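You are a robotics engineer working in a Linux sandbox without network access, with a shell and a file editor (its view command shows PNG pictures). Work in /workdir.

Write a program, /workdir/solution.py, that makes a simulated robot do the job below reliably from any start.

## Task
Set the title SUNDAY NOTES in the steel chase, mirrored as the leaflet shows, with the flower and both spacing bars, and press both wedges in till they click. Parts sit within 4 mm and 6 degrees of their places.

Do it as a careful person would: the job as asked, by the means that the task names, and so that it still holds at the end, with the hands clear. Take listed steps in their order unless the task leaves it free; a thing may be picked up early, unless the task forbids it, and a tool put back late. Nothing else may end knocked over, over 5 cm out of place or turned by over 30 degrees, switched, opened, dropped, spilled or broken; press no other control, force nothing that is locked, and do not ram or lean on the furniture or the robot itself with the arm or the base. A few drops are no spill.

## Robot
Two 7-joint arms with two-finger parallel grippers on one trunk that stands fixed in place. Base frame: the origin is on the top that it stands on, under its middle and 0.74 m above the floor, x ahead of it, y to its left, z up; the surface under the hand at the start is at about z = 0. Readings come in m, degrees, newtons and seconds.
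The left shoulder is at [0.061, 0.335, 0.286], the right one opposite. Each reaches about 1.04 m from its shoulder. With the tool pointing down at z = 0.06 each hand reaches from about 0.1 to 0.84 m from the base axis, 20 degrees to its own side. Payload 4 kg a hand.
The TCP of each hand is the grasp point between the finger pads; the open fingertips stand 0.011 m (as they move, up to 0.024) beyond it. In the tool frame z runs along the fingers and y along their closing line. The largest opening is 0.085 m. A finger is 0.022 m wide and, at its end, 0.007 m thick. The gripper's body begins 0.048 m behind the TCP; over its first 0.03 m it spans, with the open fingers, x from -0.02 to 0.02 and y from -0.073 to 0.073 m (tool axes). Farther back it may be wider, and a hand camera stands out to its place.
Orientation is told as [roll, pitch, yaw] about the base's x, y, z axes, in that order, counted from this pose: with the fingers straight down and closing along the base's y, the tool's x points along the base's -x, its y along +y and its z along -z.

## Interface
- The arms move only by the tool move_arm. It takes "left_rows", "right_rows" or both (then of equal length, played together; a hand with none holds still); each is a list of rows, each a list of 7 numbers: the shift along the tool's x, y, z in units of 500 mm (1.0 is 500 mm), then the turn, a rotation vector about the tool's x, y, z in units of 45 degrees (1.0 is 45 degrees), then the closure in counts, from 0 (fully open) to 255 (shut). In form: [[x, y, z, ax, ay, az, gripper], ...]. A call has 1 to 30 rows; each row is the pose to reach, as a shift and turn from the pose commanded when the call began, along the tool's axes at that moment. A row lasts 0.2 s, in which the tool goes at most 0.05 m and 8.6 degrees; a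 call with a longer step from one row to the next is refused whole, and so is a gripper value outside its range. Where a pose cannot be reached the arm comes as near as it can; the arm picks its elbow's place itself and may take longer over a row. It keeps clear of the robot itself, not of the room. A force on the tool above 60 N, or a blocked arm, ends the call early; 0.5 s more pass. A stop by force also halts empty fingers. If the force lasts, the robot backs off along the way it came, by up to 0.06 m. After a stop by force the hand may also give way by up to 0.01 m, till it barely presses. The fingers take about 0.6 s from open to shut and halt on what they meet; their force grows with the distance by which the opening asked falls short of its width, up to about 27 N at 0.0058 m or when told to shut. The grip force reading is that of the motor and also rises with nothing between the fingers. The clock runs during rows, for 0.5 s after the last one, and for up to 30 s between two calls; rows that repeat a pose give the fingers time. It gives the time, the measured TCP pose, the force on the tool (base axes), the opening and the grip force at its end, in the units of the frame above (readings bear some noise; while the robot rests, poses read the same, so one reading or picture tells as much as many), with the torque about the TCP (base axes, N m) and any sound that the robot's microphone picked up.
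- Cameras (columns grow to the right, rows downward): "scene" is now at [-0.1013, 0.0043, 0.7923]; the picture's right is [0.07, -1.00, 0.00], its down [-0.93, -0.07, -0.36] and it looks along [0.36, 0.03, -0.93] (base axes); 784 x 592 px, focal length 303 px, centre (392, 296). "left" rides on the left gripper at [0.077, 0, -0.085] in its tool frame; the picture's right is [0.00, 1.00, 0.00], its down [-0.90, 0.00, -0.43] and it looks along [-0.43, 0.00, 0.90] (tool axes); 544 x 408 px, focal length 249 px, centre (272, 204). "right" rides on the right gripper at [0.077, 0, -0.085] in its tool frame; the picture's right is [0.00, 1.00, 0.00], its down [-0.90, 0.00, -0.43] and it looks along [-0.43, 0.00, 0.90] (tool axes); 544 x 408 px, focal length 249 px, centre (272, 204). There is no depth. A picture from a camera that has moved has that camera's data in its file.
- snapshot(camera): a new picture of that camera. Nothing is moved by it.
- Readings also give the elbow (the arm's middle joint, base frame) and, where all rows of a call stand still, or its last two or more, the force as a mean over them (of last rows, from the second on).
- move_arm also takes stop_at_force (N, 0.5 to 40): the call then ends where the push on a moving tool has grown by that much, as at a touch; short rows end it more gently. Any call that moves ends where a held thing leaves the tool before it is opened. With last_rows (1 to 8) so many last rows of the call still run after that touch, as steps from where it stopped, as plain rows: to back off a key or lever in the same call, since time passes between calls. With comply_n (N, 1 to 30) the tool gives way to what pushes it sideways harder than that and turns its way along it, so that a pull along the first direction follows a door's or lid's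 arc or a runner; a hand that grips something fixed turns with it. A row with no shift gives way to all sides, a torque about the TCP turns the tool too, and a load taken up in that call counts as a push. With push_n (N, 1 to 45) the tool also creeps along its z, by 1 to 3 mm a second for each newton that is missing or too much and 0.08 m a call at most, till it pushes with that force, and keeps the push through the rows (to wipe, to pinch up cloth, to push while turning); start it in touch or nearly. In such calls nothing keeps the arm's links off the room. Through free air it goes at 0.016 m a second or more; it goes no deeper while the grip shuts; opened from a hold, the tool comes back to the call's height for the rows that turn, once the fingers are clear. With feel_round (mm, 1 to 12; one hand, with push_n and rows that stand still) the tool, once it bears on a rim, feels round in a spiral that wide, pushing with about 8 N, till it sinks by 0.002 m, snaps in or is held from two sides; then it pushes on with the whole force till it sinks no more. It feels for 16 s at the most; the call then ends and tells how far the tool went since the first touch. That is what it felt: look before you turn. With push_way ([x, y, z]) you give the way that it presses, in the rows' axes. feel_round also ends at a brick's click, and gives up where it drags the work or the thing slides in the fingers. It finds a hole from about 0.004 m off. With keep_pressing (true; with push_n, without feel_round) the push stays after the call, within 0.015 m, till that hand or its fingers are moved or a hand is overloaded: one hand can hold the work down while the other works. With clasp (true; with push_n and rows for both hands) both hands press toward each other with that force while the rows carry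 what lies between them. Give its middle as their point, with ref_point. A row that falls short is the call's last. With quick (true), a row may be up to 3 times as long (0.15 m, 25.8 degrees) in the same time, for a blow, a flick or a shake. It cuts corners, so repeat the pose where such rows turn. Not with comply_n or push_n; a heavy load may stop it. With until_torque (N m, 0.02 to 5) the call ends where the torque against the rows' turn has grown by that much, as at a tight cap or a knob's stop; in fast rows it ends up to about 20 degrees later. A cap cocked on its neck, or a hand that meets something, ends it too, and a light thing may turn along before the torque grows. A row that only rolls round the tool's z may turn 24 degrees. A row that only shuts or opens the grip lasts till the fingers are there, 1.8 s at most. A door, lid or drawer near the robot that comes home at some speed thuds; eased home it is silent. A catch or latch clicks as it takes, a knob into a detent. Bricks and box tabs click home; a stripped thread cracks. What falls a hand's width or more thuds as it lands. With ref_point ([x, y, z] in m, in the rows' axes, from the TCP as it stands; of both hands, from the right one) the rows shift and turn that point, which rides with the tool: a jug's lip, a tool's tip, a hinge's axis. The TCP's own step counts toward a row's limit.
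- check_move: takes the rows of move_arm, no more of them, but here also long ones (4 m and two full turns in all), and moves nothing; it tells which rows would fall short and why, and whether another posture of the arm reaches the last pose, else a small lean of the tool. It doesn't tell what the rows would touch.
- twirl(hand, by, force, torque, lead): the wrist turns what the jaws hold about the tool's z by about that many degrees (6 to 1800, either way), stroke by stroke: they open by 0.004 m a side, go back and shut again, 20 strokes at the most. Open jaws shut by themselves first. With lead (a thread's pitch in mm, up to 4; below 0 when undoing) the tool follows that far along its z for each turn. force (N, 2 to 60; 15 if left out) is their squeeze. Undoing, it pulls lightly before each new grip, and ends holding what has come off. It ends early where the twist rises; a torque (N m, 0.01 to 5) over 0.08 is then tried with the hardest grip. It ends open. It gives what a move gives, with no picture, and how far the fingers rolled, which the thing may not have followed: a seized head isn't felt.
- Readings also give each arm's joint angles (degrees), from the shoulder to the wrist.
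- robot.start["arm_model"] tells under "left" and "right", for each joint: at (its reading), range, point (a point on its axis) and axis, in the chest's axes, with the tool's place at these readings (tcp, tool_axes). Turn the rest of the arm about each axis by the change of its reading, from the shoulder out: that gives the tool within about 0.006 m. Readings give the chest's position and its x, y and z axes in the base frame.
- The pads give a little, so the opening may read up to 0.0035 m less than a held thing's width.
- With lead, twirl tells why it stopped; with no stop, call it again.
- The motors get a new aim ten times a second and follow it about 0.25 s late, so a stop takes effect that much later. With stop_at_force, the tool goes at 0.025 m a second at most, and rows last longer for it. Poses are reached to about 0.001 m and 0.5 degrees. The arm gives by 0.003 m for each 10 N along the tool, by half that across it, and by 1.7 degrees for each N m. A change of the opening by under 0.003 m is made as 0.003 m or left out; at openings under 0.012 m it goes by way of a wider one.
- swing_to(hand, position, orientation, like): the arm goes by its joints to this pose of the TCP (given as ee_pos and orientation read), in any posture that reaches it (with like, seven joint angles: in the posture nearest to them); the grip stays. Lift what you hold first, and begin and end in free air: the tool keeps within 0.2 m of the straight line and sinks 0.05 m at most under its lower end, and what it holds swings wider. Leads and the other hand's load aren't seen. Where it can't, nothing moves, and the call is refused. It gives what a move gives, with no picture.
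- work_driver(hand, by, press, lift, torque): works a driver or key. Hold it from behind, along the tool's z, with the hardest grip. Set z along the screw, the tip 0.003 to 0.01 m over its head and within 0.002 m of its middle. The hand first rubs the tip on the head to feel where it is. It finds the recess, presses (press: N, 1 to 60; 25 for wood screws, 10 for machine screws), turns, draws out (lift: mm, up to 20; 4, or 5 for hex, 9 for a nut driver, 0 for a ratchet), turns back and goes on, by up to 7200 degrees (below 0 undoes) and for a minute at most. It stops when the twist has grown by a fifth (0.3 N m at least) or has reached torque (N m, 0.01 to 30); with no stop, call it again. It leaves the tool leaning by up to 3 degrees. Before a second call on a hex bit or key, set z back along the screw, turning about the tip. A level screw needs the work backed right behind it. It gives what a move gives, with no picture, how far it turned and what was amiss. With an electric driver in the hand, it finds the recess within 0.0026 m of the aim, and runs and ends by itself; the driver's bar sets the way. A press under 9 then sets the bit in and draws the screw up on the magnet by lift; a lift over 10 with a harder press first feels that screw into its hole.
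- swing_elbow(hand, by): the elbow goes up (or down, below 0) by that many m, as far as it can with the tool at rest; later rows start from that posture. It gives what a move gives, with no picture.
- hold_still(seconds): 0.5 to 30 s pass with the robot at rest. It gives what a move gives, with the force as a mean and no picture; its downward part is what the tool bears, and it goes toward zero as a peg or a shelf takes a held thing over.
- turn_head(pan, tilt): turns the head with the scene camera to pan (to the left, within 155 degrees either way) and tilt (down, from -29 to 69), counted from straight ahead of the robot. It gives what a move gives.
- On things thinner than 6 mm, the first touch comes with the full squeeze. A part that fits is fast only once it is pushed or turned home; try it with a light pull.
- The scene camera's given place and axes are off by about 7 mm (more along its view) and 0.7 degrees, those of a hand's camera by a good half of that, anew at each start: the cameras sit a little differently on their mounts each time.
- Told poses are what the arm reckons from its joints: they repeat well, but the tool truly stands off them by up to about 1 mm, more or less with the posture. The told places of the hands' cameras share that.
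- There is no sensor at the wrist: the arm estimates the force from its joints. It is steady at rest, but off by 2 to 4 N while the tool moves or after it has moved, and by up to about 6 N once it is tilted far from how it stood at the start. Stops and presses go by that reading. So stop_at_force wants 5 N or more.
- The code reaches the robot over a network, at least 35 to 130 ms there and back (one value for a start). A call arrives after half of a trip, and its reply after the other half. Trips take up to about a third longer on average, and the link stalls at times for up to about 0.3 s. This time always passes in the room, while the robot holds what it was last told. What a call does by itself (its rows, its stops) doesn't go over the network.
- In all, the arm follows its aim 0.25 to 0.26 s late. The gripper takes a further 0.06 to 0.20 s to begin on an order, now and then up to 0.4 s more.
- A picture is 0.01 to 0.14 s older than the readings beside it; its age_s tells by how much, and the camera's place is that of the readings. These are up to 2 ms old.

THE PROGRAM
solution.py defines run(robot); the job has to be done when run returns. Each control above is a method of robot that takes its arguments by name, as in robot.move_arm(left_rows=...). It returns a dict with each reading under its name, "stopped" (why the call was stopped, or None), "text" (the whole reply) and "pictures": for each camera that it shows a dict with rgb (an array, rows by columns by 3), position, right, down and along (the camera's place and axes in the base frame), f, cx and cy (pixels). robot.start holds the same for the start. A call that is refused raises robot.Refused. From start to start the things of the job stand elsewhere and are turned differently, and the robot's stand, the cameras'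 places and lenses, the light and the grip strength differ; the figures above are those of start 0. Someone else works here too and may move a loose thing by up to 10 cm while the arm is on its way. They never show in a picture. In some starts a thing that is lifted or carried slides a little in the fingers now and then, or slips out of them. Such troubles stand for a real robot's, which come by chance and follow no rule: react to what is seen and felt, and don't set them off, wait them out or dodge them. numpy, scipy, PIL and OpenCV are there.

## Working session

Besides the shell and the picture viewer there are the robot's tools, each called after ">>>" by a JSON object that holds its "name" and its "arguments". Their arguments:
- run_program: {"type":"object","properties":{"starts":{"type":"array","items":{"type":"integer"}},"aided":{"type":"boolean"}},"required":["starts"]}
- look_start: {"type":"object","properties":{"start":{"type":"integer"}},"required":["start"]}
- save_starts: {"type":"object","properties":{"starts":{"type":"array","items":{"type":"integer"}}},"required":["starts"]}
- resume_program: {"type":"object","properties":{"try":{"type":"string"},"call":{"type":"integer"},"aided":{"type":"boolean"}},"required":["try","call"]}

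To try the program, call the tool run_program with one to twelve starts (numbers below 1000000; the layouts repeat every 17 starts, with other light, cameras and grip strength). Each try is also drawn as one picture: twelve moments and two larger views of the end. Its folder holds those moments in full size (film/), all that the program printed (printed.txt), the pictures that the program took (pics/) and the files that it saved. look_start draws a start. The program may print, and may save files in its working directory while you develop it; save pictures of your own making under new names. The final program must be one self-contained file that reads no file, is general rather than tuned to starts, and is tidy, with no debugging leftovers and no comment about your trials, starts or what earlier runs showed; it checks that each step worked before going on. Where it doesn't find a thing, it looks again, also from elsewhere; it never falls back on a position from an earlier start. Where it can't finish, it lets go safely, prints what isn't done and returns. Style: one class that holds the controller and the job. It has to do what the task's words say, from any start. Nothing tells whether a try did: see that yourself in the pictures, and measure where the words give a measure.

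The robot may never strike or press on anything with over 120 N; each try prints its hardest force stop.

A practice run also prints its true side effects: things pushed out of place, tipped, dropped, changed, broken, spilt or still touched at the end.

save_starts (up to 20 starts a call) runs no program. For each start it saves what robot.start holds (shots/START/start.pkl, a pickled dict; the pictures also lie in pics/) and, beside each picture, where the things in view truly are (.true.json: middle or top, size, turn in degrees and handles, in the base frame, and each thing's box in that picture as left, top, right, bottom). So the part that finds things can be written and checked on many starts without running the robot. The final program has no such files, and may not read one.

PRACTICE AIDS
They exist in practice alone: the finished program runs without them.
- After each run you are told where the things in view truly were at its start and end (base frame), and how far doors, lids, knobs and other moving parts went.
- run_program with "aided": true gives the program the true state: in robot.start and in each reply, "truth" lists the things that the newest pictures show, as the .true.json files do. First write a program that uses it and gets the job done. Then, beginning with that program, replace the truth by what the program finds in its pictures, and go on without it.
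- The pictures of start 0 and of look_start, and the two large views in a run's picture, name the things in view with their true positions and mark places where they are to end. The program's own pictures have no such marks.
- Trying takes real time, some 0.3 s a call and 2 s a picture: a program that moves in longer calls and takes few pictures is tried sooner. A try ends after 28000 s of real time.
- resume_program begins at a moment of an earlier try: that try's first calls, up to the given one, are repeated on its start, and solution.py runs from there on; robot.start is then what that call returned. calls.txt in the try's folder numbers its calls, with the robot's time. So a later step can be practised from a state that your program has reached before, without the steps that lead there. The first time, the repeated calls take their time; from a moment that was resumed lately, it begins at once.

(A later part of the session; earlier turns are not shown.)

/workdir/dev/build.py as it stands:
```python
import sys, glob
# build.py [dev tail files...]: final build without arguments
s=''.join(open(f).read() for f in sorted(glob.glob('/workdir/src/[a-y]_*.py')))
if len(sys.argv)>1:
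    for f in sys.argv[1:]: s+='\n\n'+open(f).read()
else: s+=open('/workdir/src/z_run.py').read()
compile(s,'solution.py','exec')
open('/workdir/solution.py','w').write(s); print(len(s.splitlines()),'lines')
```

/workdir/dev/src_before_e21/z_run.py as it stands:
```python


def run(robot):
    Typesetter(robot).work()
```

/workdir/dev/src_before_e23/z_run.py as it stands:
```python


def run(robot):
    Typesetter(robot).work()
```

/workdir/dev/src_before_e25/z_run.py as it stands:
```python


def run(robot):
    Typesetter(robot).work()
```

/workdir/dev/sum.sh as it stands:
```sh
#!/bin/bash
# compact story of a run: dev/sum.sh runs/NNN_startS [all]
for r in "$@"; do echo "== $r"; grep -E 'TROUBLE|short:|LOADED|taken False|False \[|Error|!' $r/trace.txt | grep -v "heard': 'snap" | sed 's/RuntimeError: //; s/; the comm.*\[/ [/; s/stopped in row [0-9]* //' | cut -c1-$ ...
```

>>> {"name": "run_program", "arguments": {"starts": [272,274,275,276,277,279,280,284,285,286,287,288], "aided": true}}

```text
start 272: the program ran to its end; ended at 756 s after 535 calls; force stops 0; side effects: none; picture: runs/060_start272/film.png
truly, at the start (base frame, m): letter s block middle [0.333, -0.353, 0.009], turned 76.0 degrees; letter u block middle [0.505, 0.194, 0.012], turned -69.0 degrees; letter n block middle [0.365, -0.081, 0.012], turned -123.0 degrees; letter d block middle [0.448, 0.206, 0.012], turned 96.0 degrees; letter a block middle [0.17, 0.143, 0.012], turned -103.0 degrees; letter y block middle [0.49, -0.057, 0.012], turned -158.0 degrees; spacing bar middle [0.291, 0.188, 0.007], turned -163.0 degrees; letter n block middle [0.512, 0.429, 0.012], turned 119.0 degrees; letter o block middle [0.115, -0.162, 0.012], turned 104.0 degrees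; letter t block middle [0.336, -0.196, 0.017], turned 7.0 degrees; letter e block middle [0.468, 0.356, 0.012], turned 88.0 degrees; letter s block middle [0.331, 0.351, 0.017], turned -56.0 degrees; flower block middle [0.256, -0.306, 0.017], turned 19.0 degrees; spacing bar middle [0.474, -0.215, 0.007], turned 132.0 degrees; locking wedge middle [0.188, 0.016, 0.009], turned -130.0 degrees; locking wedge middle [0.517, 0.294, 0.009], turned 154.0 degrees
truly, at the end (base frame, m): letter s block middle [0.29, 0.072, 0.016], turned -90.0 degrees; letter u block middle [0.34, 0.003, 0.016], turned -90.0 degrees; letter n block middle [0.34, 0.028, 0.016], turned -90.0 degrees; letter d block middle [0.34, 0.051, 0.016], turned -90.0 degrees; letter a block middle [0.34, 0.074, 0.016], turned -90.0 degrees; letter y block middle [0.34, 0.097, 0.016], turned -90.0 degrees; spacing bar middle [0.315, 0.05, 0.011], turned 90.0 degrees; letter n block middle [0.29, -0.015, 0.016], turned -90.0 degrees; letter o block middle [0.29, 0.009, 0.016], turned 90.0 degrees; letter t block middle [0.29, 0.032, 0.016], turned -90.0 degrees; letter e block middle [0.29, 0.053, 0.016], turned -90.0 degrees; letter s block middle [0.34, -0.018, 0.016], turned -90.0 degrees; flower block middle [0.289, 0.095, 0.016], turned 90.0 degrees; spacing bar middle [0.264, 0.05, 0.011], turned 90.0 degrees; locking wedge middle [0.339, 0.118, 0.021], turned -90.0 degrees; locking wedge middle [0.289, 0.118, 0.021], turned 91.0 degrees
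The title is set, and both wedges have clicked.
truth of 16 worst mm/yaw/tilt [1.2 0.9 0. ] clicks 2
seated 16 time  756 pictures 105 cpu 128

start 274: the program ran to its end; ended at 965 s after 611 calls; force stops 0; side effects: none; picture: runs/060_start274/film.png
truly, at the start (base frame, m): letter s block middle [0.214, 0.122, 0.017], turned -32.0 degrees; letter n block middle [0.33, -0.041, 0.017], turned -145.0 degrees; letter d block middle [0.237, 0.453, 0.015], turned -126.0 degrees; letter a block middle [0.361, 0.558, 0.017], turned -109.0 degrees; letter y block middle [0.067, 0.133, 0.012], turned -114.0 degrees; spacing bar middle [0.017, 0.625, 0.007], turned -102.0 degrees; letter n block middle [0.431, 0.582, 0.012], turned -97.0 degrees; letter o block middle [0.185, -0.021, 0.017], turned 95.0 degrees; letter t block middle [0.321, 0.14, 0.015], turned 167.0 degrees; letter e block middle [0.44, 0.36, 0.012], turned -94.0 degrees; flower block middle [0.275, -0.177, 0.012], turned 25.0 degrees; spacing bar middle [0.392, 0.077, 0.007], turned -102.0 degrees; locking wedge middle [0.38, 0.264, 0.009], turned 47.0 degrees; locking wedge middle [0.108, 0.224, 0.009], turned 127.0 degrees; leaflet middle [0.593, 0.358, 0.133], turned -93.0 degrees; type board middle [0.255, 0.025, 0.003], turned -90.0 degrees
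truly, at the end (base frame, m): letter s block middle [0.29, 0.232, 0.016], turned -90.0 degrees; letter u block middle [0.29, 0.254, 0.016], turned -90.0 degrees; letter n block middle [0.29, 0.278, 0.016], turned -90.0 degrees; letter d block middle [0.29, 0.301, 0.016], turned -90.0 degrees; letter a block middle [0.29, 0.323, 0.016], turned -90.0 degrees; letter y block middle [0.29, 0.347, 0.016], turned -90.0 degrees; spacing bar middle [0.214, 0.3, 0.011], turned 90.0 degrees; letter n block middle [0.239, 0.235, 0.016], turned -90.0 degrees; letter o block middle [0.239, 0.259, 0.016], turned 90.0 degrees; letter t block middle [0.239, 0.282, 0.016], turned -90.0 degrees; letter e block middle [0.24, 0.303, 0.016], turned -90.0 degrees; letter s block middle [0.239, 0.322, 0.016], turned -90.0 degrees; flower block middle [0.24, 0.344, 0.016], turned -90.0 degrees; spacing bar middle [0.265, 0.3, 0.011], turned -90.0 degrees; locking wedge middle [0.239, 0.368, 0.021], turned 90.0 degrees; locking wedge middle [0.289, 0.368, 0.021], turned -90.0 degrees
Trouble: stopped in row 10 (left hand): the held thing left the tool; the commanded pose is now the measured one
Trouble: the arm fell short
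The title is set, and both wedges have clicked.
truth of 16 worst mm/yaw/tilt [2. 0. 0.] clicks 2
seated 16 time  965 pictures 107 cpu 125

start 275: the program ran to its end; ended at 912 s after 649 calls; force stops 0; side effects: none; picture: runs/060_start275/film.png
truly, at the start (base frame, m): letter s block middle [0.5, -0.325, 0.012], turned -124.0 degrees; letter u block middle [0.168, 0.219, 0.015], turned 79.0 degrees; letter d block middle [0.171, 0.114, 0.012], turned -81.0 degrees; letter a block middle [0.341, 0.07, 0.012], turned 69.0 degrees; letter y block middle [0.289, -0.232, 0.017], turned -58.0 degrees; spacing bar middle [0.454, 0.316, 0.007], turned 61.0 degrees; letter n block middle [0.459, -0.005, 0.012], turned -130.0 degrees; letter o block middle [0.464, -0.445, 0.012], turned -134.0 degrees; letter t block middle [0.327, -0.009, 0.016], turned -25.0 degrees; letter e block middle [0.416, 0.054, 0.012], turned 50.0 degrees; letter s block middle [0.494, 0.189, 0.012], turned 41.0 degrees; flower block middle [0.394, -0.401, 0.015], turned 99.0 degrees; spacing bar middle [0.459, -0.142, 0.007], turned -58.0 degrees; locking wedge middle [0.442, 0.115, 0.009], turned 79.0 degrees; locking wedge middle [0.198, -0.211, 0.009], turned -103.0 degrees; leaflet middle [0.641, -0.077, 0.133], turned -86.0 degrees
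truly, at the end (base frame, m): letter s block middle [0.29, -0.028, 0.016], turned -90.0 degrees; letter u block middle [0.34, -0.096, 0.016], turned -90.0 degrees; letter n block middle [0.29, -0.115, 0.016], turned -90.0 degrees; letter d block middle [0.34, -0.049, 0.016], turned -90.0 degrees; letter a block middle [0.34, -0.026, 0.016], turned -90.0 degrees; letter y block middle [0.34, -0.003, 0.016], turned -90.0 degrees; spacing bar middle [0.264, -0.05, 0.011], turned -90.0 degrees; letter n block middle [0.34, -0.072, 0.016], turned -90.0 degrees; letter o block middle [0.29, -0.091, 0.016], turned -90.0 degrees; letter t block middle [0.29, -0.068, 0.016], turned -90.0 degrees; letter e block middle [0.29, -0.047, 0.016], turned -90.0 degrees; letter s block middle [0.34, -0.118, 0.016], turned -90.0 degrees; flower block middle [0.29, -0.005, 0.016], turned 90.0 degrees; spacing bar middle [0.315, -0.05, 0.011], turned -90.0 degrees; locking wedge middle [0.289, 0.018, 0.021], turned 90.0 degrees; locking wedge middle [0.339, 0.018, 0.021], turned -90.0 degrees
Trouble: stopped in row 16 (right hand): the held thing left the tool; the commanded pose is now the measured one
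Trouble: stopped in row 4 (left hand): the held thing left the tool; the commanded pose is now the measured one
Trouble: stopped in row 4 (right hand): the held thing left the tool; the commanded pose is now the measured one
The title is set, and both wedges have clicked.
truth of 16 worst mm/yaw/tilt [1.3 0.2 0. ] clicks 2
seated 16 time  912 pictures 128 cpu 161

start 276: the program ran to its end; ended at 774 s after 520 calls; force stops 0; side effects: none; picture: runs/060_start276/film.png
truly, at the start (base frame, m): letter s block middle [0.04, 0.109, 0.012], turned 32.0 degrees; letter u block middle [0.552, -0.065, 0.012], turned -77.0 degrees; letter n block middle [0.204, 0.02, 0.017], turned -73.0 degrees; letter d block middle [0.912, 0.028, 0.014], turned -61.0 degrees; letter a block middle [0.728, -0.07, 0.012], turned -80.0 degrees; letter y block middle [0.186, -0.068, 0.012], turned 46.0 degrees; spacing bar middle [0.658, 0.248, 0.007], turned 170.0 degrees; letter n block middle [0.813, 0.024, 0.017], turned -166.0 degrees; letter o block middle [0.361, -0.12, 0.012], turned 91.0 degrees; letter t block middle [0.545, -0.147, 0.012], turned 17.0 degrees; letter e block middle [0.745, 0.094, 0.017], turned -132.0 degrees; letter s block middle [0.87, -0.111, 0.012], turned -97.0 degrees; flower block middle [0.106, 0.025, 0.015], turned 114.0 degrees; spacing bar middle [0.359, -0.066, 0.007], turned 5.0 degrees; locking wedge middle [0.198, -0.131, 0.009], turned -134.0 degrees; locking wedge middle [0.616, 0.166, 0.009], turned -36.0 degrees
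truly, at the end (base frame, m): letter s block middle [0.433, 0.01, 0.016], turned -180.0 degrees; letter u block middle [0.453, 0.01, 0.016], turned -180.0 degrees; letter n block middle [0.478, 0.01, 0.016], turned 180.0 degrees; letter d block middle [0.501, 0.01, 0.016], turned 180.0 degrees; letter a block middle [0.523, 0.01, 0.016], turned 180.0 degrees; letter y block middle [0.547, 0.01, 0.016], turned 180.0 degrees; spacing bar middle [0.5, 0.086, 0.011], turned -180.0 degrees; letter n block middle [0.435, 0.06, 0.016], turned 180.0 degrees; letter o block middle [0.459, 0.06, 0.016], turned -180.0 degrees; letter t block middle [0.482, 0.06, 0.016], turned 180.0 degrees; letter e block middle [0.503, 0.06, 0.016], turned 180.0 degrees; letter s block middle [0.522, 0.06, 0.016], turned 180.0 degrees; flower block middle [0.545, 0.06, 0.016], turned 180.0 degrees; spacing bar middle [0.5, 0.035, 0.011], turned 0.0 degrees; locking wedge middle [0.568, 0.061, 0.021], turned 180.0 degrees; locking wedge middle [0.568, 0.011, 0.021], turned 0.0 degrees
The title is set, and both wedges have clicked.
truth of 16 worst mm/yaw/tilt [1.5 0.1 0. ] clicks 2
seated 16 time  774 pictures 95 cpu 108

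start 277: the program ran to its end; ended at 893 s after 609 calls; force stops 0; side effects: none; picture: runs/060_start277/film.png
truly, at the start (base frame, m): letter s block middle [0.304, -0.089, 0.012], turned -135.0 degrees; letter u block middle [0.911, -0.065, 0.012], turned 60.0 degrees; letter n block middle [0.578, 0.047, 0.016], turned 98.0 degrees; letter d block middle [0.709, 0.169, 0.012], turned -137.0 degrees; letter a block middle [0.646, 0.162, 0.012], turned 92.0 degrees; letter y block middle [0.503, -0.093, 0.012], turned 108.0 degrees; spacing bar middle [0.907, -0.127, 0.007], turned -174.0 degrees; letter n block middle [0.727, 0.292, 0.012], turned -43.0 degrees; letter o block middle [0.451, -0.08, 0.012], turned -161.0 degrees; letter t block middle [0.436, 0.236, 0.012], turned 148.0 degrees; letter e block middle [0.893, 0.021, 0.017], turned 109.0 degrees; letter s block middle [1.016, 0.064, 0.012], turned 89.0 degrees; flower block middle [0.248, 0.12, 0.017], turned 37.0 degrees; spacing bar middle [0.163, -0.073, 0.007], turned 58.0 degrees; locking wedge middle [0.366, -0.143, 0.009], turned 128.0 degrees; locking wedge middle [0.65, -0.083, 0.009], turned 99.0 degrees
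truly, at the end (base frame, m): letter s block middle [0.532, 0.01, 0.016], turned 180.0 degrees; letter u block middle [0.553, 0.01, 0.016], turned 180.0 degrees; letter n block middle [0.577, 0.01, 0.016], turned 180.0 degrees; letter d block middle [0.6, 0.01, 0.016], turned 180.0 degrees; letter a block middle [0.623, 0.01, 0.016], turned 180.0 degrees; letter y block middle [0.647, 0.01, 0.016], turned 180.0 degrees; spacing bar middle [0.6, 0.035, 0.011], turned 0.0 degrees; letter n block middle [0.536, 0.061, 0.016], turned 180.0 degrees; letter o block middle [0.56, 0.061, 0.016], turned 180.0 degrees; letter t block middle [0.583, 0.06, 0.016], turned 180.0 degrees; letter e block middle [0.604, 0.06, 0.016], turned 180.0 degrees; letter s block middle [0.624, 0.061, 0.016], turned -180.0 degrees; flower block middle [0.646, 0.06, 0.016], turned 0.0 degrees; spacing bar middle [0.6, 0.086, 0.011], turned 180.0 degrees; locking wedge middle [0.668, 0.061, 0.021], turned -180.0 degrees; locking wedge middle [0.668, 0.011, 0.021], turned 0.0 degrees
The title is set, and both wedges have clicked.
truth of 16 worst mm/yaw/tilt [1.7 0.2 0. ] clicks 2
seated 16 time  893 pictures 114 cpu 145

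start 279: the program ran to its end; ended at 861 s after 565 calls; force stops 0; side effects: none; picture: runs/060_start279/film.png
truly, at the start (base frame, m): letter s block middle [0.215, -0.091, 0.012], turned 85.0 degrees; letter u block middle [0.484, -0.053, 0.012], turned -82.0 degrees; letter n block middle [0.038, 0.13, 0.012], turned 36.0 degrees; letter d block middle [0.712, 0.233, 0.012], turned 7.0 degrees; letter a block middle [0.944, 0.031, 0.012], turned 152.0 degrees; letter y block middle [0.221, -0.143, 0.012], turned -95.0 degrees; spacing bar middle [0.843, -0.178, 0.007], turned -61.0 degrees; letter n block middle [0.668, -0.085, 0.015], turned -148.0 degrees; letter o block middle [0.101, -0.071, 0.012], turned -64.0 degrees; letter t block middle [0.537, 0.022, 0.016], turned 37.0 degrees; letter e block middle [0.719, 0.083, 0.017], turned 111.0 degrees; letter s block middle [0.776, 0.046, 0.017], turned 112.0 degrees; flower block middle [0.252, 0.207, 0.012], turned -111.0 degrees; spacing bar middle [0.374, -0.067, 0.007], turned 72.0 degrees; locking wedge middle [0.567, -0.097, 0.009], turned -56.0 degrees; locking wedge middle [0.471, 0.21, 0.009], turned 122.0 degrees
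truly, at the end (base frame, m): letter s block middle [0.432, 0.01, 0.016], turned 180.0 degrees; letter u block middle [0.454, 0.01, 0.016], turned 180.0 degrees; letter n block middle [0.435, 0.061, 0.016], turned 180.0 degrees; letter d block middle [0.501, 0.01, 0.016], turned 180.0 degrees; letter a block middle [0.523, 0.01, 0.016], turned 180.0 degrees; letter y block middle [0.546, 0.01, 0.016], turned 180.0 degrees; spacing bar middle [0.5, 0.086, 0.011], turned 180.0 degrees; letter n block middle [0.478, 0.01, 0.016], turned 180.0 degrees; letter o block middle [0.459, 0.061, 0.016], turned 0.0 degrees; letter t block middle [0.482, 0.061, 0.016], turned 180.0 degrees; letter e block middle [0.503, 0.061, 0.016], turned 180.0 degrees; letter s block middle [0.522, 0.06, 0.016], turned 180.0 degrees; flower block middle [0.545, 0.061, 0.016], turned 0.0 degrees; spacing bar middle [0.5, 0.036, 0.011], turned 0.0 degrees; locking wedge middle [0.568, 0.011, 0.021], turned 0.0 degrees; locking wedge middle [0.568, 0.061, 0.021], turned 0.0 degrees
The title is set, and both wedges have clicked.
truth of 16 worst mm/yaw/tilt [1.5 0.  0. ] clicks 2
seated 16 time  861 pictures 104 cpu 119

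start 280: the program ran to its end; ended at 891 s after 617 calls; force stops 0; side effects: none; picture: runs/060_start280/film.png
truly, at the start (base frame, m): letter s block middle [0.164, -0.047, 0.012], turned 82.0 degrees; letter u block middle [0.429, 0.102, 0.012], turned 83.0 degrees; letter n block middle [0.25, 0.004, 0.016], turned -22.0 degrees; letter d block middle [0.223, 0.487, 0.015], turned -77.0 degrees; letter a block middle [0.325, 0.176, 0.012], turned -96.0 degrees; letter y block middle [0.464, -0.067, 0.012], turned -25.0 degrees; spacing bar middle [0.525, 0.368, 0.007], turned 125.0 degrees; letter n block middle [0.312, 0.279, 0.015], turned -136.0 degrees; letter o block middle [0.403, -0.105, 0.012], turned 42.0 degrees; letter t block middle [0.387, -0.049, 0.012], turned -28.0 degrees; letter e block middle [0.423, 0.173, 0.012], turned -133.0 degrees; letter s block middle [0.161, 0.326, 0.015], turned 168.0 degrees; flower block middle [0.101, -0.115, 0.012], turned -137.0 degrees; spacing bar middle [0.449, -0.256, 0.007], turned 114.0 degrees; locking wedge middle [0.371, 0.038, 0.009], turned 18.0 degrees; locking wedge middle [0.103, 0.065, 0.009], turned 41.0 degrees
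truly, at the end (base frame, m): letter s block middle [0.239, 0.073, 0.016], turned -90.0 degrees; letter u block middle [0.29, 0.003, 0.016], turned -90.0 degrees; letter n block middle [0.29, 0.028, 0.016], turned -90.0 degrees; letter d block middle [0.29, 0.051, 0.016], turned -90.0 degrees; letter a block middle [0.29, 0.073, 0.016], turned -90.0 degrees; letter y block middle [0.29, 0.097, 0.016], turned -90.0 degrees; spacing bar middle [0.214, 0.05, 0.011], turned 90.0 degrees; letter n block middle [0.24, -0.014, 0.016], turned -90.0 degrees; letter o block middle [0.239, 0.01, 0.016], turned 90.0 degrees; letter t block middle [0.24, 0.032, 0.016], turned -90.0 degrees; letter e block middle [0.24, 0.054, 0.016], turned -90.0 degrees; letter s block middle [0.29, -0.018, 0.016], turned -90.0 degrees; flower block middle [0.239, 0.095, 0.016], turned -90.0 degrees; spacing bar middle [0.265, 0.05, 0.011], turned -90.0 degrees; locking wedge middle [0.289, 0.118, 0.021], turned 90.0 degrees; locking wedge middle [0.239, 0.118, 0.021], turned 90.0 degrees
Trouble: stopped in row 5 (right hand): the held thing left the tool; the commanded pose is now the measured one
Trouble: the arm fell short
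Trouble: the arm fell short
The title is set, and both wedges have clicked.
truth of 16 worst mm/yaw/tilt [1.2 0.  0. ] clicks 2
seated 16 time  891 pictures 118 cpu 154

start 284: the program ran to its end; ended at 818 s after 579 calls; force stops 0; side effects: none; picture: runs/060_start284/film.png
truly, at the start (base frame, m): letter s block middle [0.582, -0.215, 0.012], turned 176.0 degrees; letter u block middle [0.405, 0.13, 0.012], turned 110.0 degrees; letter n block middle [0.182, -0.341, 0.012], turned -177.0 degrees; letter d block middle [0.188, 0.056, 0.012], turned 139.0 degrees; letter a block middle [0.453, 0.297, 0.012], turned 167.0 degrees; letter y block middle [0.133, -0.221, 0.012], turned 165.0 degrees; spacing bar middle [0.317, 0.495, 0.007], turned -59.0 degrees; letter n block middle [0.273, 0.255, 0.017], turned 66.0 degrees; letter o block middle [0.302, -0.402, 0.012], turned -174.0 degrees; letter t block middle [0.194, -0.039, 0.012], turned -37.0 degrees; letter e block middle [0.316, 0.105, 0.016], turned 131.0 degrees; letter s block middle [0.46, 0.196, 0.012], turned -153.0 degrees; flower block middle [0.381, -0.178, 0.017], turned 136.0 degrees; spacing bar middle [0.423, -0.024, 0.007], turned 123.0 degrees; locking wedge middle [0.485, 0.086, 0.009], turned -171.0 degrees; locking wedge middle [0.349, 0.195, 0.009], turned -176.0 degrees
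truly, at the end (base frame, m): letter s block middle [0.289, 0.073, 0.016], turned -90.0 degrees; letter u block middle [0.34, 0.003, 0.016], turned -90.0 degrees; letter n block middle [0.29, -0.015, 0.016], turned -90.0 degrees; letter d block middle [0.34, 0.05, 0.016], turned -90.0 degrees; letter a block middle [0.34, 0.073, 0.016], turned -90.0 degrees; letter y block middle [0.34, 0.096, 0.016], turned -90.0 degrees; spacing bar middle [0.264, 0.05, 0.011], turned -90.0 degrees; letter n block middle [0.34, 0.027, 0.016], turned -90.0 degrees; letter o block middle [0.29, 0.009, 0.016], turned -90.0 degrees; letter t block middle [0.289, 0.032, 0.016], turned -90.0 degrees; letter e block middle [0.289, 0.054, 0.016], turned -90.0 degrees; letter s block middle [0.34, -0.018, 0.016], turned -90.0 degrees; flower block middle [0.289, 0.095, 0.016], turned -90.0 degrees; spacing bar middle [0.315, 0.05, 0.011], turned 90.0 degrees; locking wedge middle [0.289, 0.118, 0.021], turned -89.0 degrees; locking wedge middle [0.339, 0.118, 0.021], turned -90.0 degrees
Trouble: stopped in row 5 (left hand): the force on the tool changed by as much as was asked; the commanded pose now lies on the row's line, as far along as the tool got
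The title is set, and both wedges have clicked.
truth of 16 worst mm/yaw/tilt [1.6 1.1 0. ] clicks 2
seated 16 time  818 pictures 112 cpu 129

start 285: the program ran to its end; ended at 750 s after 509 calls; force stops 0; side effects: none; picture: runs/060_start285/film.png
truly, at the start (base frame, m): letter s block middle [0.497, 0.116, 0.012], turned 99.0 degrees; letter u block middle [0.136, 0.181, 0.012], turned 37.0 degrees; letter n block middle [0.198, 0.178, 0.012], turned 81.0 degrees; letter d block middle [0.454, 0.279, 0.012], turned -62.0 degrees; letter a block middle [0.408, 0.21, 0.012], turned 75.0 degrees; letter y block middle [0.11, 0.04, 0.012], turned -57.0 degrees; spacing bar middle [0.434, 0.414, 0.007], turned -95.0 degrees; letter o block middle [0.166, 0.098, 0.012], turned 46.0 degrees; letter t block middle [0.527, -0.125, 0.012], turned -139.0 degrees; letter s block middle [0.512, 0.416, 0.012], turned 120.0 degrees; flower block middle [0.399, -0.296, 0.012], turned -107.0 degrees; spacing bar middle [0.437, -0.115, 0.007], turned -90.0 degrees; locking wedge middle [0.485, 0.193, 0.009], turned -62.0 degrees; locking wedge middle [0.481, 0.0, 0.009], turned -84.0 degrees; leaflet middle [0.637, 0.133, 0.133], turned -93.0 degrees; type board middle [0.305, -0.125, 0.003], turned -90.0 degrees
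truly, at the end (base frame, m): letter s block middle [0.34, 0.082, 0.016], turned -90.0 degrees; letter u block middle [0.34, 0.103, 0.016], turned -90.0 degrees; letter n block middle [0.34, 0.127, 0.016], turned -90.0 degrees; letter d block middle [0.34, 0.15, 0.016], turned -90.0 degrees; letter a block middle [0.34, 0.173, 0.016], turned -90.0 degrees; letter y block middle [0.34, 0.196, 0.016], turned -90.0 degrees; spacing bar middle [0.264, 0.15, 0.011], turned -90.0 degrees; letter n block middle [0.29, 0.085, 0.016], turned -90.0 degrees; letter o block middle [0.29, 0.109, 0.016], turned 90.0 degrees; letter t block middle [0.29, 0.132, 0.016], turned -90.0 degrees; letter e block middle [0.29, 0.153, 0.016], turned -90.0 degrees; letter s block middle [0.29, 0.172, 0.016], turned -90.0 degrees; flower block middle [0.29, 0.195, 0.016], turned 90.0 degrees; spacing bar middle [0.315, 0.15, 0.011], turned -90.0 degrees; locking wedge middle [0.339, 0.218, 0.021], turned -90.0 degrees; locking wedge middle [0.289, 0.218, 0.021], turned -91.0 degrees
The title is set, and both wedges have clicked.
truth of 16 worst mm/yaw/tilt [1.7 1.4 0. ] clicks 2
seated 16 time  750 pictures 93 cpu 95

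start 286: the program ran to its end; ended at 978 s after 640 calls; force stops 0; side effects: none; picture: runs/060_start286/film.png
truly, at the start (base frame, m): letter s block middle [0.548, -0.07, 0.012], turned -100.0 degrees; letter u block middle [0.687, 0.239, 0.012], turned 116.0 degrees; letter n block middle [0.466, 0.001, 0.012], turned 1.0 degrees; letter d block middle [0.652, -0.064, 0.012], turned -75.0 degrees; letter a block middle [0.617, -0.137, 0.012], turned 26.0 degrees; letter y block middle [0.637, 0.048, 0.016], turned -19.0 degrees; spacing bar middle [0.841, 0.291, 0.007], turned 132.0 degrees; letter n block middle [0.964, -0.136, 0.012], turned -29.0 degrees; letter o block middle [0.533, -0.15, 0.012], turned 26.0 degrees; letter t block middle [0.618, 0.171, 0.012], turned -82.0 degrees; letter e block middle [0.579, 0.042, 0.016], turned 29.0 degrees; letter s block middle [0.819, -0.201, 0.012], turned 68.0 degrees; flower block middle [0.224, 0.219, 0.012], turned 14.0 degrees; spacing bar middle [0.34, -0.103, 0.007], turned 35.0 degrees; locking wedge middle [0.455, -0.081, 0.009], turned -91.0 degrees; locking wedge middle [0.713, -0.026, 0.009], turned 151.0 degrees
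truly, at the end (base frame, m): letter s block middle [0.532, 0.01, 0.016], turned 180.0 degrees; letter u block middle [0.553, 0.01, 0.016], turned 180.0 degrees; letter n block middle [0.577, 0.01, 0.016], turned 180.0 degrees; letter d block middle [0.601, 0.01, 0.016], turned 180.0 degrees; letter a block middle [0.623, 0.01, 0.016], turned 180.0 degrees; letter y block middle [0.647, 0.01, 0.016], turned 180.0 degrees; spacing bar middle [0.6, 0.035, 0.011], turned 0.0 degrees; letter n block middle [0.535, 0.061, 0.016], turned 180.0 degrees; letter o block middle [0.559, 0.061, 0.016], turned 180.0 degrees; letter t block middle [0.582, 0.061, 0.016], turned 180.0 degrees; letter e block middle [0.603, 0.06, 0.016], turned 180.0 degrees; letter s block middle [0.622, 0.06, 0.016], turned 180.0 degrees; flower block middle [0.645, 0.06, 0.016], turned 0.0 degrees; spacing bar middle [0.6, 0.086, 0.011], turned 0.0 degrees; locking wedge middle [0.668, 0.061, 0.021], turned -179.0 degrees; locking wedge middle [0.668, 0.011, 0.021], turned -180.0 degrees
Trouble: stopped in row 9 (left hand): the held thing left the tool; the commanded pose is now the measured one
The title is set, and both wedges have clicked.
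truth of 16 worst mm/yaw/tilt [1.2 0.9 0. ] clicks 2
seated 16 time  978 pictures 121 cpu 154

start 287: the program ran to its end; ended at 869 s after 567 calls; force stops 0; side effects: none; picture: runs/060_start287/film.png
truly, at the start (base frame, m): letter s block middle [0.505, -0.277, 0.012], turned 177.0 degrees; letter u block middle [0.242, 0.219, 0.017], turned 102.0 degrees; letter n block middle [0.334, -0.365, 0.017], turned 107.0 degrees; letter d block middle [0.175, 0.223, 0.017], turned -67.0 degrees; letter a block middle [0.223, 0.141, 0.017], turned 39.0 degrees; letter y block middle [0.415, 0.041, 0.012], turned 104.0 degrees; spacing bar middle [0.413, 0.203, 0.007], turned -93.0 degrees; letter n block middle [0.481, 0.198, 0.012], turned -33.0 degrees; letter o block middle [0.217, -0.35, 0.015], turned 105.0 degrees; letter t block middle [0.288, -0.163, 0.015], turned -175.0 degrees; letter e block middle [0.29, -0.022, 0.016], turned 6.0 degrees; letter s block middle [0.461, -0.121, 0.012], turned -70.0 degrees; flower block middle [0.381, -0.206, 0.014], turned 0.0 degrees; spacing bar middle [0.416, -0.332, 0.007], turned 87.0 degrees; locking wedge middle [0.474, 0.105, 0.009], turned -132.0 degrees; locking wedge middle [0.074, -0.188, 0.009], turned -11.0 degrees
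truly, at the end (base frame, m): letter s block middle [0.29, -0.028, 0.016], turned -90.0 degrees; letter u block middle [0.34, -0.097, 0.016], turned -90.0 degrees; letter n block middle [0.34, -0.073, 0.016], turned -90.0 degrees; letter d block middle [0.34, -0.05, 0.016], turned -90.0 degrees; letter a block middle [0.34, -0.027, 0.016], turned -90.0 degrees; letter y block middle [0.34, -0.004, 0.016], turned -90.0 degrees; spacing bar middle [0.264, -0.05, 0.011], turned 90.0 degrees; letter n block middle [0.29, -0.115, 0.016], turned -90.0 degrees; letter o block middle [0.29, -0.091, 0.016], turned 90.0 degrees; letter t block middle [0.29, -0.068, 0.016], turned -90.0 degrees; letter e block middle [0.29, -0.047, 0.016], turned -90.0 degrees; letter s block middle [0.34, -0.117, 0.016], turned -90.0 degrees; flower block middle [0.29, -0.005, 0.016], turned -90.0 degrees; spacing bar middle [0.315, -0.05, 0.011], turned 90.0 degrees; locking wedge middle [0.339, 0.018, 0.021], turned -89.0 degrees; locking wedge middle [0.289, 0.018, 0.021], turned -90.0 degrees
The title is set, and both wedges have clicked.
truth of 16 worst mm/yaw/tilt [2.5 0.9 0. ] clicks 2
seated 16 time  869 pictures 105 cpu 138

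start 288: the program ran to its end; ended at 743 s after 534 calls; force stops 0; side effects: none; picture: runs/060_start288/film.png
truly, at the start (base frame, m): letter s block middle [0.402, -0.26, 0.012], turned -78.0 degrees; letter u block middle [0.373, 0.348, 0.017], turned -49.0 degrees; letter n block middle [0.48, -0.253, 0.012], turned -48.0 degrees; letter d block middle [0.184, 0.243, 0.012], turned -2.0 degrees; letter a block middle [0.155, 0.305, 0.012], turned -126.0 degrees; letter y block middle [0.402, -0.014, 0.012], turned 11.0 degrees; spacing bar middle [0.509, 0.433, 0.007], turned 90.0 degrees; letter n block middle [0.335, 0.511, 0.017], turned -102.0 degrees; letter o block middle [0.462, 0.093, 0.012], turned 14.0 degrees; letter t block middle [0.3, 0.177, 0.016], turned -21.0 degrees; letter e block middle [0.402, 0.149, 0.012], turned -7.0 degrees; flower block middle [0.144, -0.005, 0.017], turned -55.0 degrees; spacing bar middle [0.509, -0.144, 0.007], turned -7.0 degrees; locking wedge middle [0.47, 0.168, 0.009], turned 146.0 degrees; locking wedge middle [0.466, 0.278, 0.009], turned -15.0 degrees; leaflet middle [0.641, 0.149, 0.133], turned -89.0 degrees
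truly, at the end (base frame, m): letter s block middle [0.34, 0.083, 0.016], turned -90.0 degrees; letter u block middle [0.34, 0.104, 0.016], turned -90.0 degrees; letter n block middle [0.34, 0.128, 0.016], turned -90.0 degrees; letter d block middle [0.34, 0.151, 0.016], turned -90.0 degrees; letter a block middle [0.34, 0.173, 0.016], turned -90.0 degrees; letter y block middle [0.34, 0.197, 0.016], turned -90.0 degrees; spacing bar middle [0.264, 0.15, 0.011], turned 90.0 degrees; letter n block middle [0.289, 0.085, 0.016], turned -90.0 degrees; letter o block middle [0.289, 0.109, 0.016], turned 90.0 degrees; letter t block middle [0.289, 0.132, 0.016], turned -90.0 degrees; letter e block middle [0.289, 0.153, 0.016], turned -90.0 degrees; letter s block middle [0.29, 0.172, 0.016], turned -90.0 degrees; flower block middle [0.29, 0.195, 0.016], turned -90.0 degrees; spacing bar middle [0.315, 0.15, 0.011], turned 90.0 degrees; locking wedge middle [0.339, 0.218, 0.021], turned 90.0 degrees; locking wedge middle [0.289, 0.218, 0.021], turned -89.0 degrees
The title is set, and both wedges have clicked.
truth of 16 worst mm/yaw/tilt [1.8 0.9 0. ] clicks 2
seated 16 time  742 pictures 101 cpu 124
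```

```bash
cd /workdir; dev/sum.sh runs/060_*; echo; grep -n -B14 -A14 TROUBLE runs/060_start284/trace.txt | cut -c1-200; echo ======; grep -n -B8 -A8 'TROUBLE.*short' runs/060_start274/trace.txt | cut -c1-260
```

```text
== runs/060_start272
     short: [ 4.8 -0.  -1.8] [ 37.   48.2 -35.4  95.8  35.4  41.8   2.4] [ 0.4  5.1 -0.1] []
 504    ! move_arm (right hand): the force on the tool changed by as muc 
 694   taken False v97 [373.1 -88.2  18.8] tilt 0.0 width 45.9
 739    ! move_arm (left hand): the force on the tool changed by as much 
== runs/060_start274
 156    ! move_arm (left hand): the held thing left the tool; the comma 
 156 TROUBLE (left hand): the held thing left the tool ['advance', 'set_part', 'travel', 'sweep_to', 'go']
     short: [ -8.2  15.4 -35.9] [ 66.5  81.8 -41.5   1.9  22.5  83.8  77.8] [0.2 0.7 1.4] [('right hand out of reach, approached as far as the arm can', 'row 1 (row 1: jo
 206 TROUBLE the arm fell short ['advance', 'take', 'take', 'go']
 759    ! move_arm (right hand): the force on the tool changed by as muc 
 824   taken False v93 [291.3  52.1  18.7] tilt 0.0 width 45.9
== runs/060_start275
 125    ! move_arm (right hand): the held thing left the tool; the comm 
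 125 TROUBLE (right hand): the held thing left the tool ['advance', 'set_part', 'travel', 'sweep_to', 'go']
 388    ! move_arm (left hand): the held thing left the tool; the comman 
 388 TROUBLE (left hand): the held thing left the tool ['advance', 'set_part', 'travel', 'sweep_to', 'go']
 428    ! move_arm (left hand): the force on the tool changed by as much 
 692    ! move_arm (right hand): the held thing left the tool; the comma 
 692 TROUBLE (right hand): the held thing left the tool ['advance', 'set_part', 'travel', 'sweep_to', 'go']
 731    ! move_arm (right hand): the force on the tool changed by as muc 
 816    ! move_arm (right hand): the force on the tool changed by as muc 
 896    ! move_arm (left hand): the force on the tool changed by as much 
== runs/060_start276
 290    ! move_arm (right hand): the force on the tool changed by as muc 
 582    ! move_arm (left hand): the force on the tool changed by as much 
== runs/060_start277
  67    ! move_arm (left hand): the force on the tool changed by as much 
 358    ! move_arm (right hand): the force on the tool changed by as muc 
== runs/060_start279
     short: [ 5.6 -0.3 -1.6] [ 44.3  51.   23.9  80.5 -21.2  48.1 -16.1] [ 8.1  0.7 -0.8] []
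     short: [ 5.7 -0.3 -2.3] [ 23.6  47.1  -5.7  85.7  10.2  42.7 -34.7] [ 8.8  0.5 -1.4] []
 765    ! move_arm (left hand): the force on the tool changed by as much 
== runs/060_start280
 101    ! move_arm (right hand): the held thing left the tool; the comma 
 101 TROUBLE (right hand): the held thing left the tool ['advance', 'set_part', 'travel', 'sweep_to', 'go']
     short: [  1.  -17.  -17.4] [ 78.2  62.1  -1.6  41.   -3.3  76.7 -89. ] [ 0.2  0.1 -1.3] [('right hand out of reach, approached as far as the arm can', "row 2 (row 2:
 183 TROUBLE the arm fell short ['advance', 'take', 'take', 'go']
     short: [  1.4 -18.2 -18.3] [ 78.   62.9  -2.5  39.1  -2.5  78.2 -89.7] [-1.2  0.5 -0.8] [('right hand out of reach, approached as far as the arm can', "row 2 (row 2:
 190 TROUBLE the arm fell short ['advance', 'take', 'take', 'go']
     short: [ 4.4 -1.3 -2.6] [ 46.8  43.1 -26.3 102.2  27.1  34.4   3. ] [-1.   7.7  0.7] [('right hand out of reach, approached as far as the arm can', "row 2 (row 2: th
 739    ! move_arm (left hand): the force on the tool changed by as much 
 843    ! move_arm (left hand): the force on the tool changed by as much 
 874    ! move_arm (left hand): the force on the tool changed by as much 
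== runs/060_start284
 319    ! move_arm (left hand): the force on the tool changed by as much 
 556    ! move_arm (left hand): the force on the tool changed by as much 
 647    ! move_arm (left hand): the force on the tool changed by as much 
 754    ! move_arm (left hand): the force on the tool changed by as much 
 754 TROUBLE (left hand): the force on the tool changed by as much as wa ['advance', 'set_part', 'guide']
 801    ! move_arm (left hand): the force on the tool changed by as much 
== runs/060_start285
 469   taken False v59 [511.9 415.3  12. ] tilt 0.0 width 48.0
 562    ! move_arm (left hand): the force on the tool changed by as much 
== runs/060_start286
 249    ! move_arm (left hand): the held thing left the tool; the comman 
 249 TROUBLE (left hand): the held thing left the tool ['advance', 'set_part', 'travel', 'sweep_to', 'go']
 382    ! move_arm (left hand): the force on the tool changed by as much 
 746    ! move_arm (right hand): the force on the tool changed by as muc 
     short: [-0.3 -0.5 -5.2] [ 51.5  58.1   2.7  63.6  -2.4  58.3 -78.5] [-1.3 -1.4  5.3] []
== runs/060_start287
  77   taken False v10 [ 461.  -121.4   11.3] tilt 0.0 width 47.5
 617    ! move_arm (left hand): the force on the tool changed by as much 
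 742    ! move_arm (left hand): the force on the tool changed by as much 
 853    ! move_arm (right hand): the force on the tool changed by as muc 
== runs/060_start288
 636    ! move_arm (left hand): the force on the tool changed by as much 

189- 696   v98: wedge
190- 704   PUZZLE v98-101 wedge -> wedge True [140.6  70.4   8.9] [1.0, 0.0, -0.0] tilt 90 ('true', 'wedge', array([140.9,  70.7,   8.7]), 90) cpu 7
191- 718 take wedge left [140.6  70.4   8.9] ROLL lean 35 cost 1.4
192- 718   v102: wedge
193- 725   taken True v103 [374.2 -90.8   8.9] tilt 0.0 width 30.1
194- 736   put aside [140.  70.  17.]
195- 740 take wedge left [140.  70.  17.] SET lean 10 cost 1.1
196- 740   v104: wedge
197- 746   taken True v105 [374.2 -90.6  16.9] tilt 0.0 width 30.1
198- 752   v106 load moved [ 0.4 -0.1 -0.3] [0.1 1.8 0.1]
199- 752   v106 chase [-0.3  1.5 -0.3] 0.04
200- 753     at [-0.3 -0.1 23.6] [-0.2 -0.1  0.2] force [ 0.4 -0.1  1.5]
201- 754    ! move_arm stopped in row 5 (left hand): the force on the tool changed by as much 
202- 754     at [ 0.3  0.8 19.7] [-0.1 -0.1  0.2] force [ 0.4 -0.8  3.7]
203: 754 TROUBLE RuntimeError: stopped in row 5 (left hand): the force on the tool changed by as much as wa ['advance', 'set_part', 'guide']
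204- 765   put aside [140.  70.  17.]
205- 770   v107 chase [-0.5 -0.  -0. ] -0.06
206- 774   v108 chase [ 0.2 -0.1 -0. ] -0.05
207- 774 inspect v108 15 -> 15 [] worst mm 4.4 yaw 0.8 share 0.82 match 0.74
208- 779 take wedge left [140.2  70.4  17.1] SET lean 0 cost 0.6
209- 779   v109: wedge
210- 785   taken True v110 [374.1 -90.   17.1] tilt 0.0 width 30.1
211- 789   v111 load moved [ 0.4 -0.1 -0.3] [ 0.2 -1.3 -0. ]
212- 789   v111 chase [-0.3  1.3 -0.5] -0.00
213- 790     at [-0.3  0.3 23.7] [0.3 0.2 0.1] force [-0.1 -1.4  2.4]
214- 792     at [-0.2 -0.7  1. ] [0.2 0.2 0. ] force [-1.  -2.4  3.6]
215- 794   let go [-0.2 -0.7  1. ] [0.2 0.2 0. ] force [-1.  -2.4  3.6]
216- 801    ! move_arm stopped in row 9 (left hand): the force on the tool changed by as much 
217- 803    push 20 z 61.6 [-3.2  1.5 21.2] lean 0
======
45- 184   taken True v22 [329.9 -39.9  17.4] tilt 0.0 width 32.1
46- 189   v23 load moved [ 0.8 -0.  -0.4] [-0.2 -2.3  0.3]
47- 189   v23 chase [-0.5  0.2 -0.1] 0.04
48- 198   let go [-0.5  0.3  1.1] [-0.1 -0.2 -0.1] force [-1.7 -2.1 -0.5]
49- 198   v24 sits N True [-1.9 -0.1  0.5] [ 0.6 -0.7  0.3] 0.82 0.67
50- 205 take D right [-152.9  -17.4   12.8] MOVE lean 23 cost 0.7
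51- 205   v25: wedge wedge * A E T Y O D bar? bar? S N?
52-     short: [ -8.2  15.4 -35.9] [ 66.5  81.8 -41.5   1.9  22.5  83.8  77.8] [0.2 0.7 1.4] [('right hand out of reach, approached as far as the arm can', 'row 1 (row 1: joint 4 at its end (1 is at the shoulder); short by 0.013 m and 3.0 degrees)')]
53: 206 TROUBLE RuntimeError: the arm fell short ['advance', 'take', 'take', 'go']
54- 212   swing  right 5 s
55- 213   v26 chase [ 0.4 -0.6  0.2] -0.03
56- 213 inspect v26 3 -> 3 [] worst mm 1.8 yaw 0.4 share 0.84 match 0.84
57- 219 take D right [-152.2  -17.9   12.1] MOVE lean 16 cost 1.3
58- 219   v27: wedge wedge * A E T Y O D bar? bar? S N?
59- 227   taken True v28 [236.2 453.5  15.4] tilt 16.6 width 32.1
60- 237   put aside [210.    0.   16.5]
61- 245 take D right [210.    0.   16.5] SET lean 0 cost 0.8
```

```bash
cd /workdir && grep -B3 -A4 'taken False' runs/060_start287/trace.txt runs/060_start285/trace.txt | cut -d- -f2- | cut -c1-150; python dev/build.py && awk 'length>120' solution.py; python -m pyflakes solution.py 2>/dev/null; cp solution.py dev/final_candidate3.py; diff dev/final_candidate2.py solution.py
```

```text
  73   put aside [-175.    35.    11.5]
  77 take S right [ 71.6 156.   11.2] SET lean 0 cost 0.8
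  77   v10: wedge? wedge? * block? Y block? S block? block? T T? A block? bar? bar? E
121.4   11.3] tilt 0.0 width 47.5
  82 take S right [ 71.9 156.4  11.4] SET lean 20 cost 1.4
  82   v11: wedge? wedge? * block? Y block? S block? block? T T? A block? bar? bar? E
  91   taken True v12 [ 461.1 -121.6   10.5] tilt 0.0 width 31.9
  93   v13 load moved [ 0.7  0.  -0.6] [-0.1 -1.  -0. ]
-
 465   v58 sits E True [-0.7 -0.2  0.4] [ 0.4  0.1 -0.2] 0.94 0.73
 469 take S left [-266.8  205.9    9.9] SET lean 10 cost 1.1
 469   v59: wedge wedge block? S bar
runs/060_start285/trace.txt: 469   taken False v59 [511.9 415.3  12. ] tilt 0.0 width 48.0
 473 take S left [-265.2  206.7   11.6] SET lean 10 cost 1.8
 473   v60: wedge wedge block? S bar
 480   taken True v61 [512.3 415.7  11.3] tilt 0.0 width 32.1
 488   v62 load moved [-0.8  0.1 -0.1] [ 0.1  1.  -0.1]
2124 lines
48c48
< REVERSIBLE = ('S', 'O', '*', 'bar', 'wedge', 'block')
---
> REVERSIBLE = ('O', '*', 'bar', 'wedge', 'block')
72,75c72,75
<     'S': '4,132 -18,130 -45,117 -68,87 -79,86 -79,77 -79,38 -74,35 -29,35 -26,62 -9,76 11,75 21,64 24,52 16,38 -45,14 '
<          '-60,-2 -70,-19 -76,-42 -75,-73 -63,-102 -44,-120 -24,-129 -4,-132 18,-130 45,-117 68,-87 79,-86 79,-77 '
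<          '79,-38 74,-35 29,-35 26,-62 9,-76 -11,-75 -21,-64 -24,-52 -16,-38 45,-14 60,2 70,19 76,42 75,73 63,102 '
<          '44,120 24,129',
---
>     'S': '4,131 -18,129 -45,116 -68,87 -78,86 -78,78 -78,39 -73,36 -28,36 -25,62 -8,75 11,75 21,64 24,52 16,39 -46,15 '
>          '-61,-1 -71,-18 -77,-41 -75,-73 -63,-102 -44,-120 -24,-130 -4,-133 18,-131 45,-118 68,-87 80,-86 80,-76 '
>          '80,-37 75,-34 30,-34 27,-62 10,-77 -11,-75 -21,-64 -24,-52 -16,-37 44,-13 59,3 69,20 75,43 75,73 63,102 '
>          '44,120 24,128',
710c710
<     return Record(points=points, ways=ways, face=face, small=cv2.GaussianBlur(small, (3, 3), 0))
---
>     return Record(outline=loops[0], points=points, ways=ways, face=face, small=cv2.GaussianBlur(small, (3, 3), 0))
791a792,822
> def uprightness(view, pose, boxes):
>     """About 1 if an S stands as posed, -1 if it is turned by half, and 0 if too little of it shows.
> 
>     Its lower bowl is slightly fuller than the upper one, so each edge that shows against the block's own wood is
>     compared with the one opposite it. Lengths are in tenths of a millimetre here.
>     """
>     sign, half, misses, clear = sign_of('S'), HALF_SIZES['S'], [], True
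>     for twin in pose @ turn('z', [180, 0]):
>         name, points, ways = part_edges('S')(view, twin)[-1]
>         if name != 'dark':
>             return 0.0
>         pixels, normals, strength = find_edges(view, twin, name, points, ways, 2)
>         misses.append(((project(view, mapped(twin, points)) - pixels) * normals).sum(1))
>         rays = (inv(twin) @ view.pose)[:3, 3] - points
>         backdrop = points - rays * (points[:, 2:] - half[2] + RELIEF) / rays[:, 2:]
>         clear &= visible(view, mapped(twin, points), boxes) & (strength > 0.1)
>         clear &= (np.abs(backdrop) < half - 0.0012).all(1)
>     depths = [cv2.pointPolygonTest(np.float32(-sign.outline), point[:2], True) for point in 1e4 * sign.points]
>     excess = 1e4 * np.subtract(*misses)[clear] * norm(view.pose[:3, 3] - pose[:3, 3]) / view.f
>     causes, weights = np.c_[depths, normals][clear], 1
>     for _ in range(4):
>         amounts = np.linalg.solve(causes.T * weights @ causes + np.diag([15, 0.1, 0.1]), causes.T * weights @ excess)
>         weights = 1 / (1 + ((excess - causes @ amounts) / 3) ** 2)
>     return amounts[0]
> 
> 
> def righted(views, kind, pose, boxes):
>     """A part's pose, with a half turn if it is an S that stands the other way round."""
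>     return pose @ turn('z', 180 * (kind == 'S' and sum(uprightness(view, pose, boxes) for view in views) < 0))
> 
> 
793c824,826
<     """Whether a block's sign fits a picture better with a half turn; an N differs by one serif only."""
---
>     """Whether an S or an N clearly fits a picture better with a half turn; an N differs by one serif only."""
>     if kind != 'N':
>         return kind == 'S' and uprightness(view, pose, boxes) < -0.5
880a914
>     pose = righted([view], kind, pose, boxes)
959c993
<             return letter, levelled(letter, upright)
---
>             return letter, levelled(letter, righted(views, letter, upright, boxes))
1909c1943
<             and not (kind == 'N' and upside_down(view, kind, pose, boxes))
---
>             and not upside_down(view, kind, pose, boxes)
```

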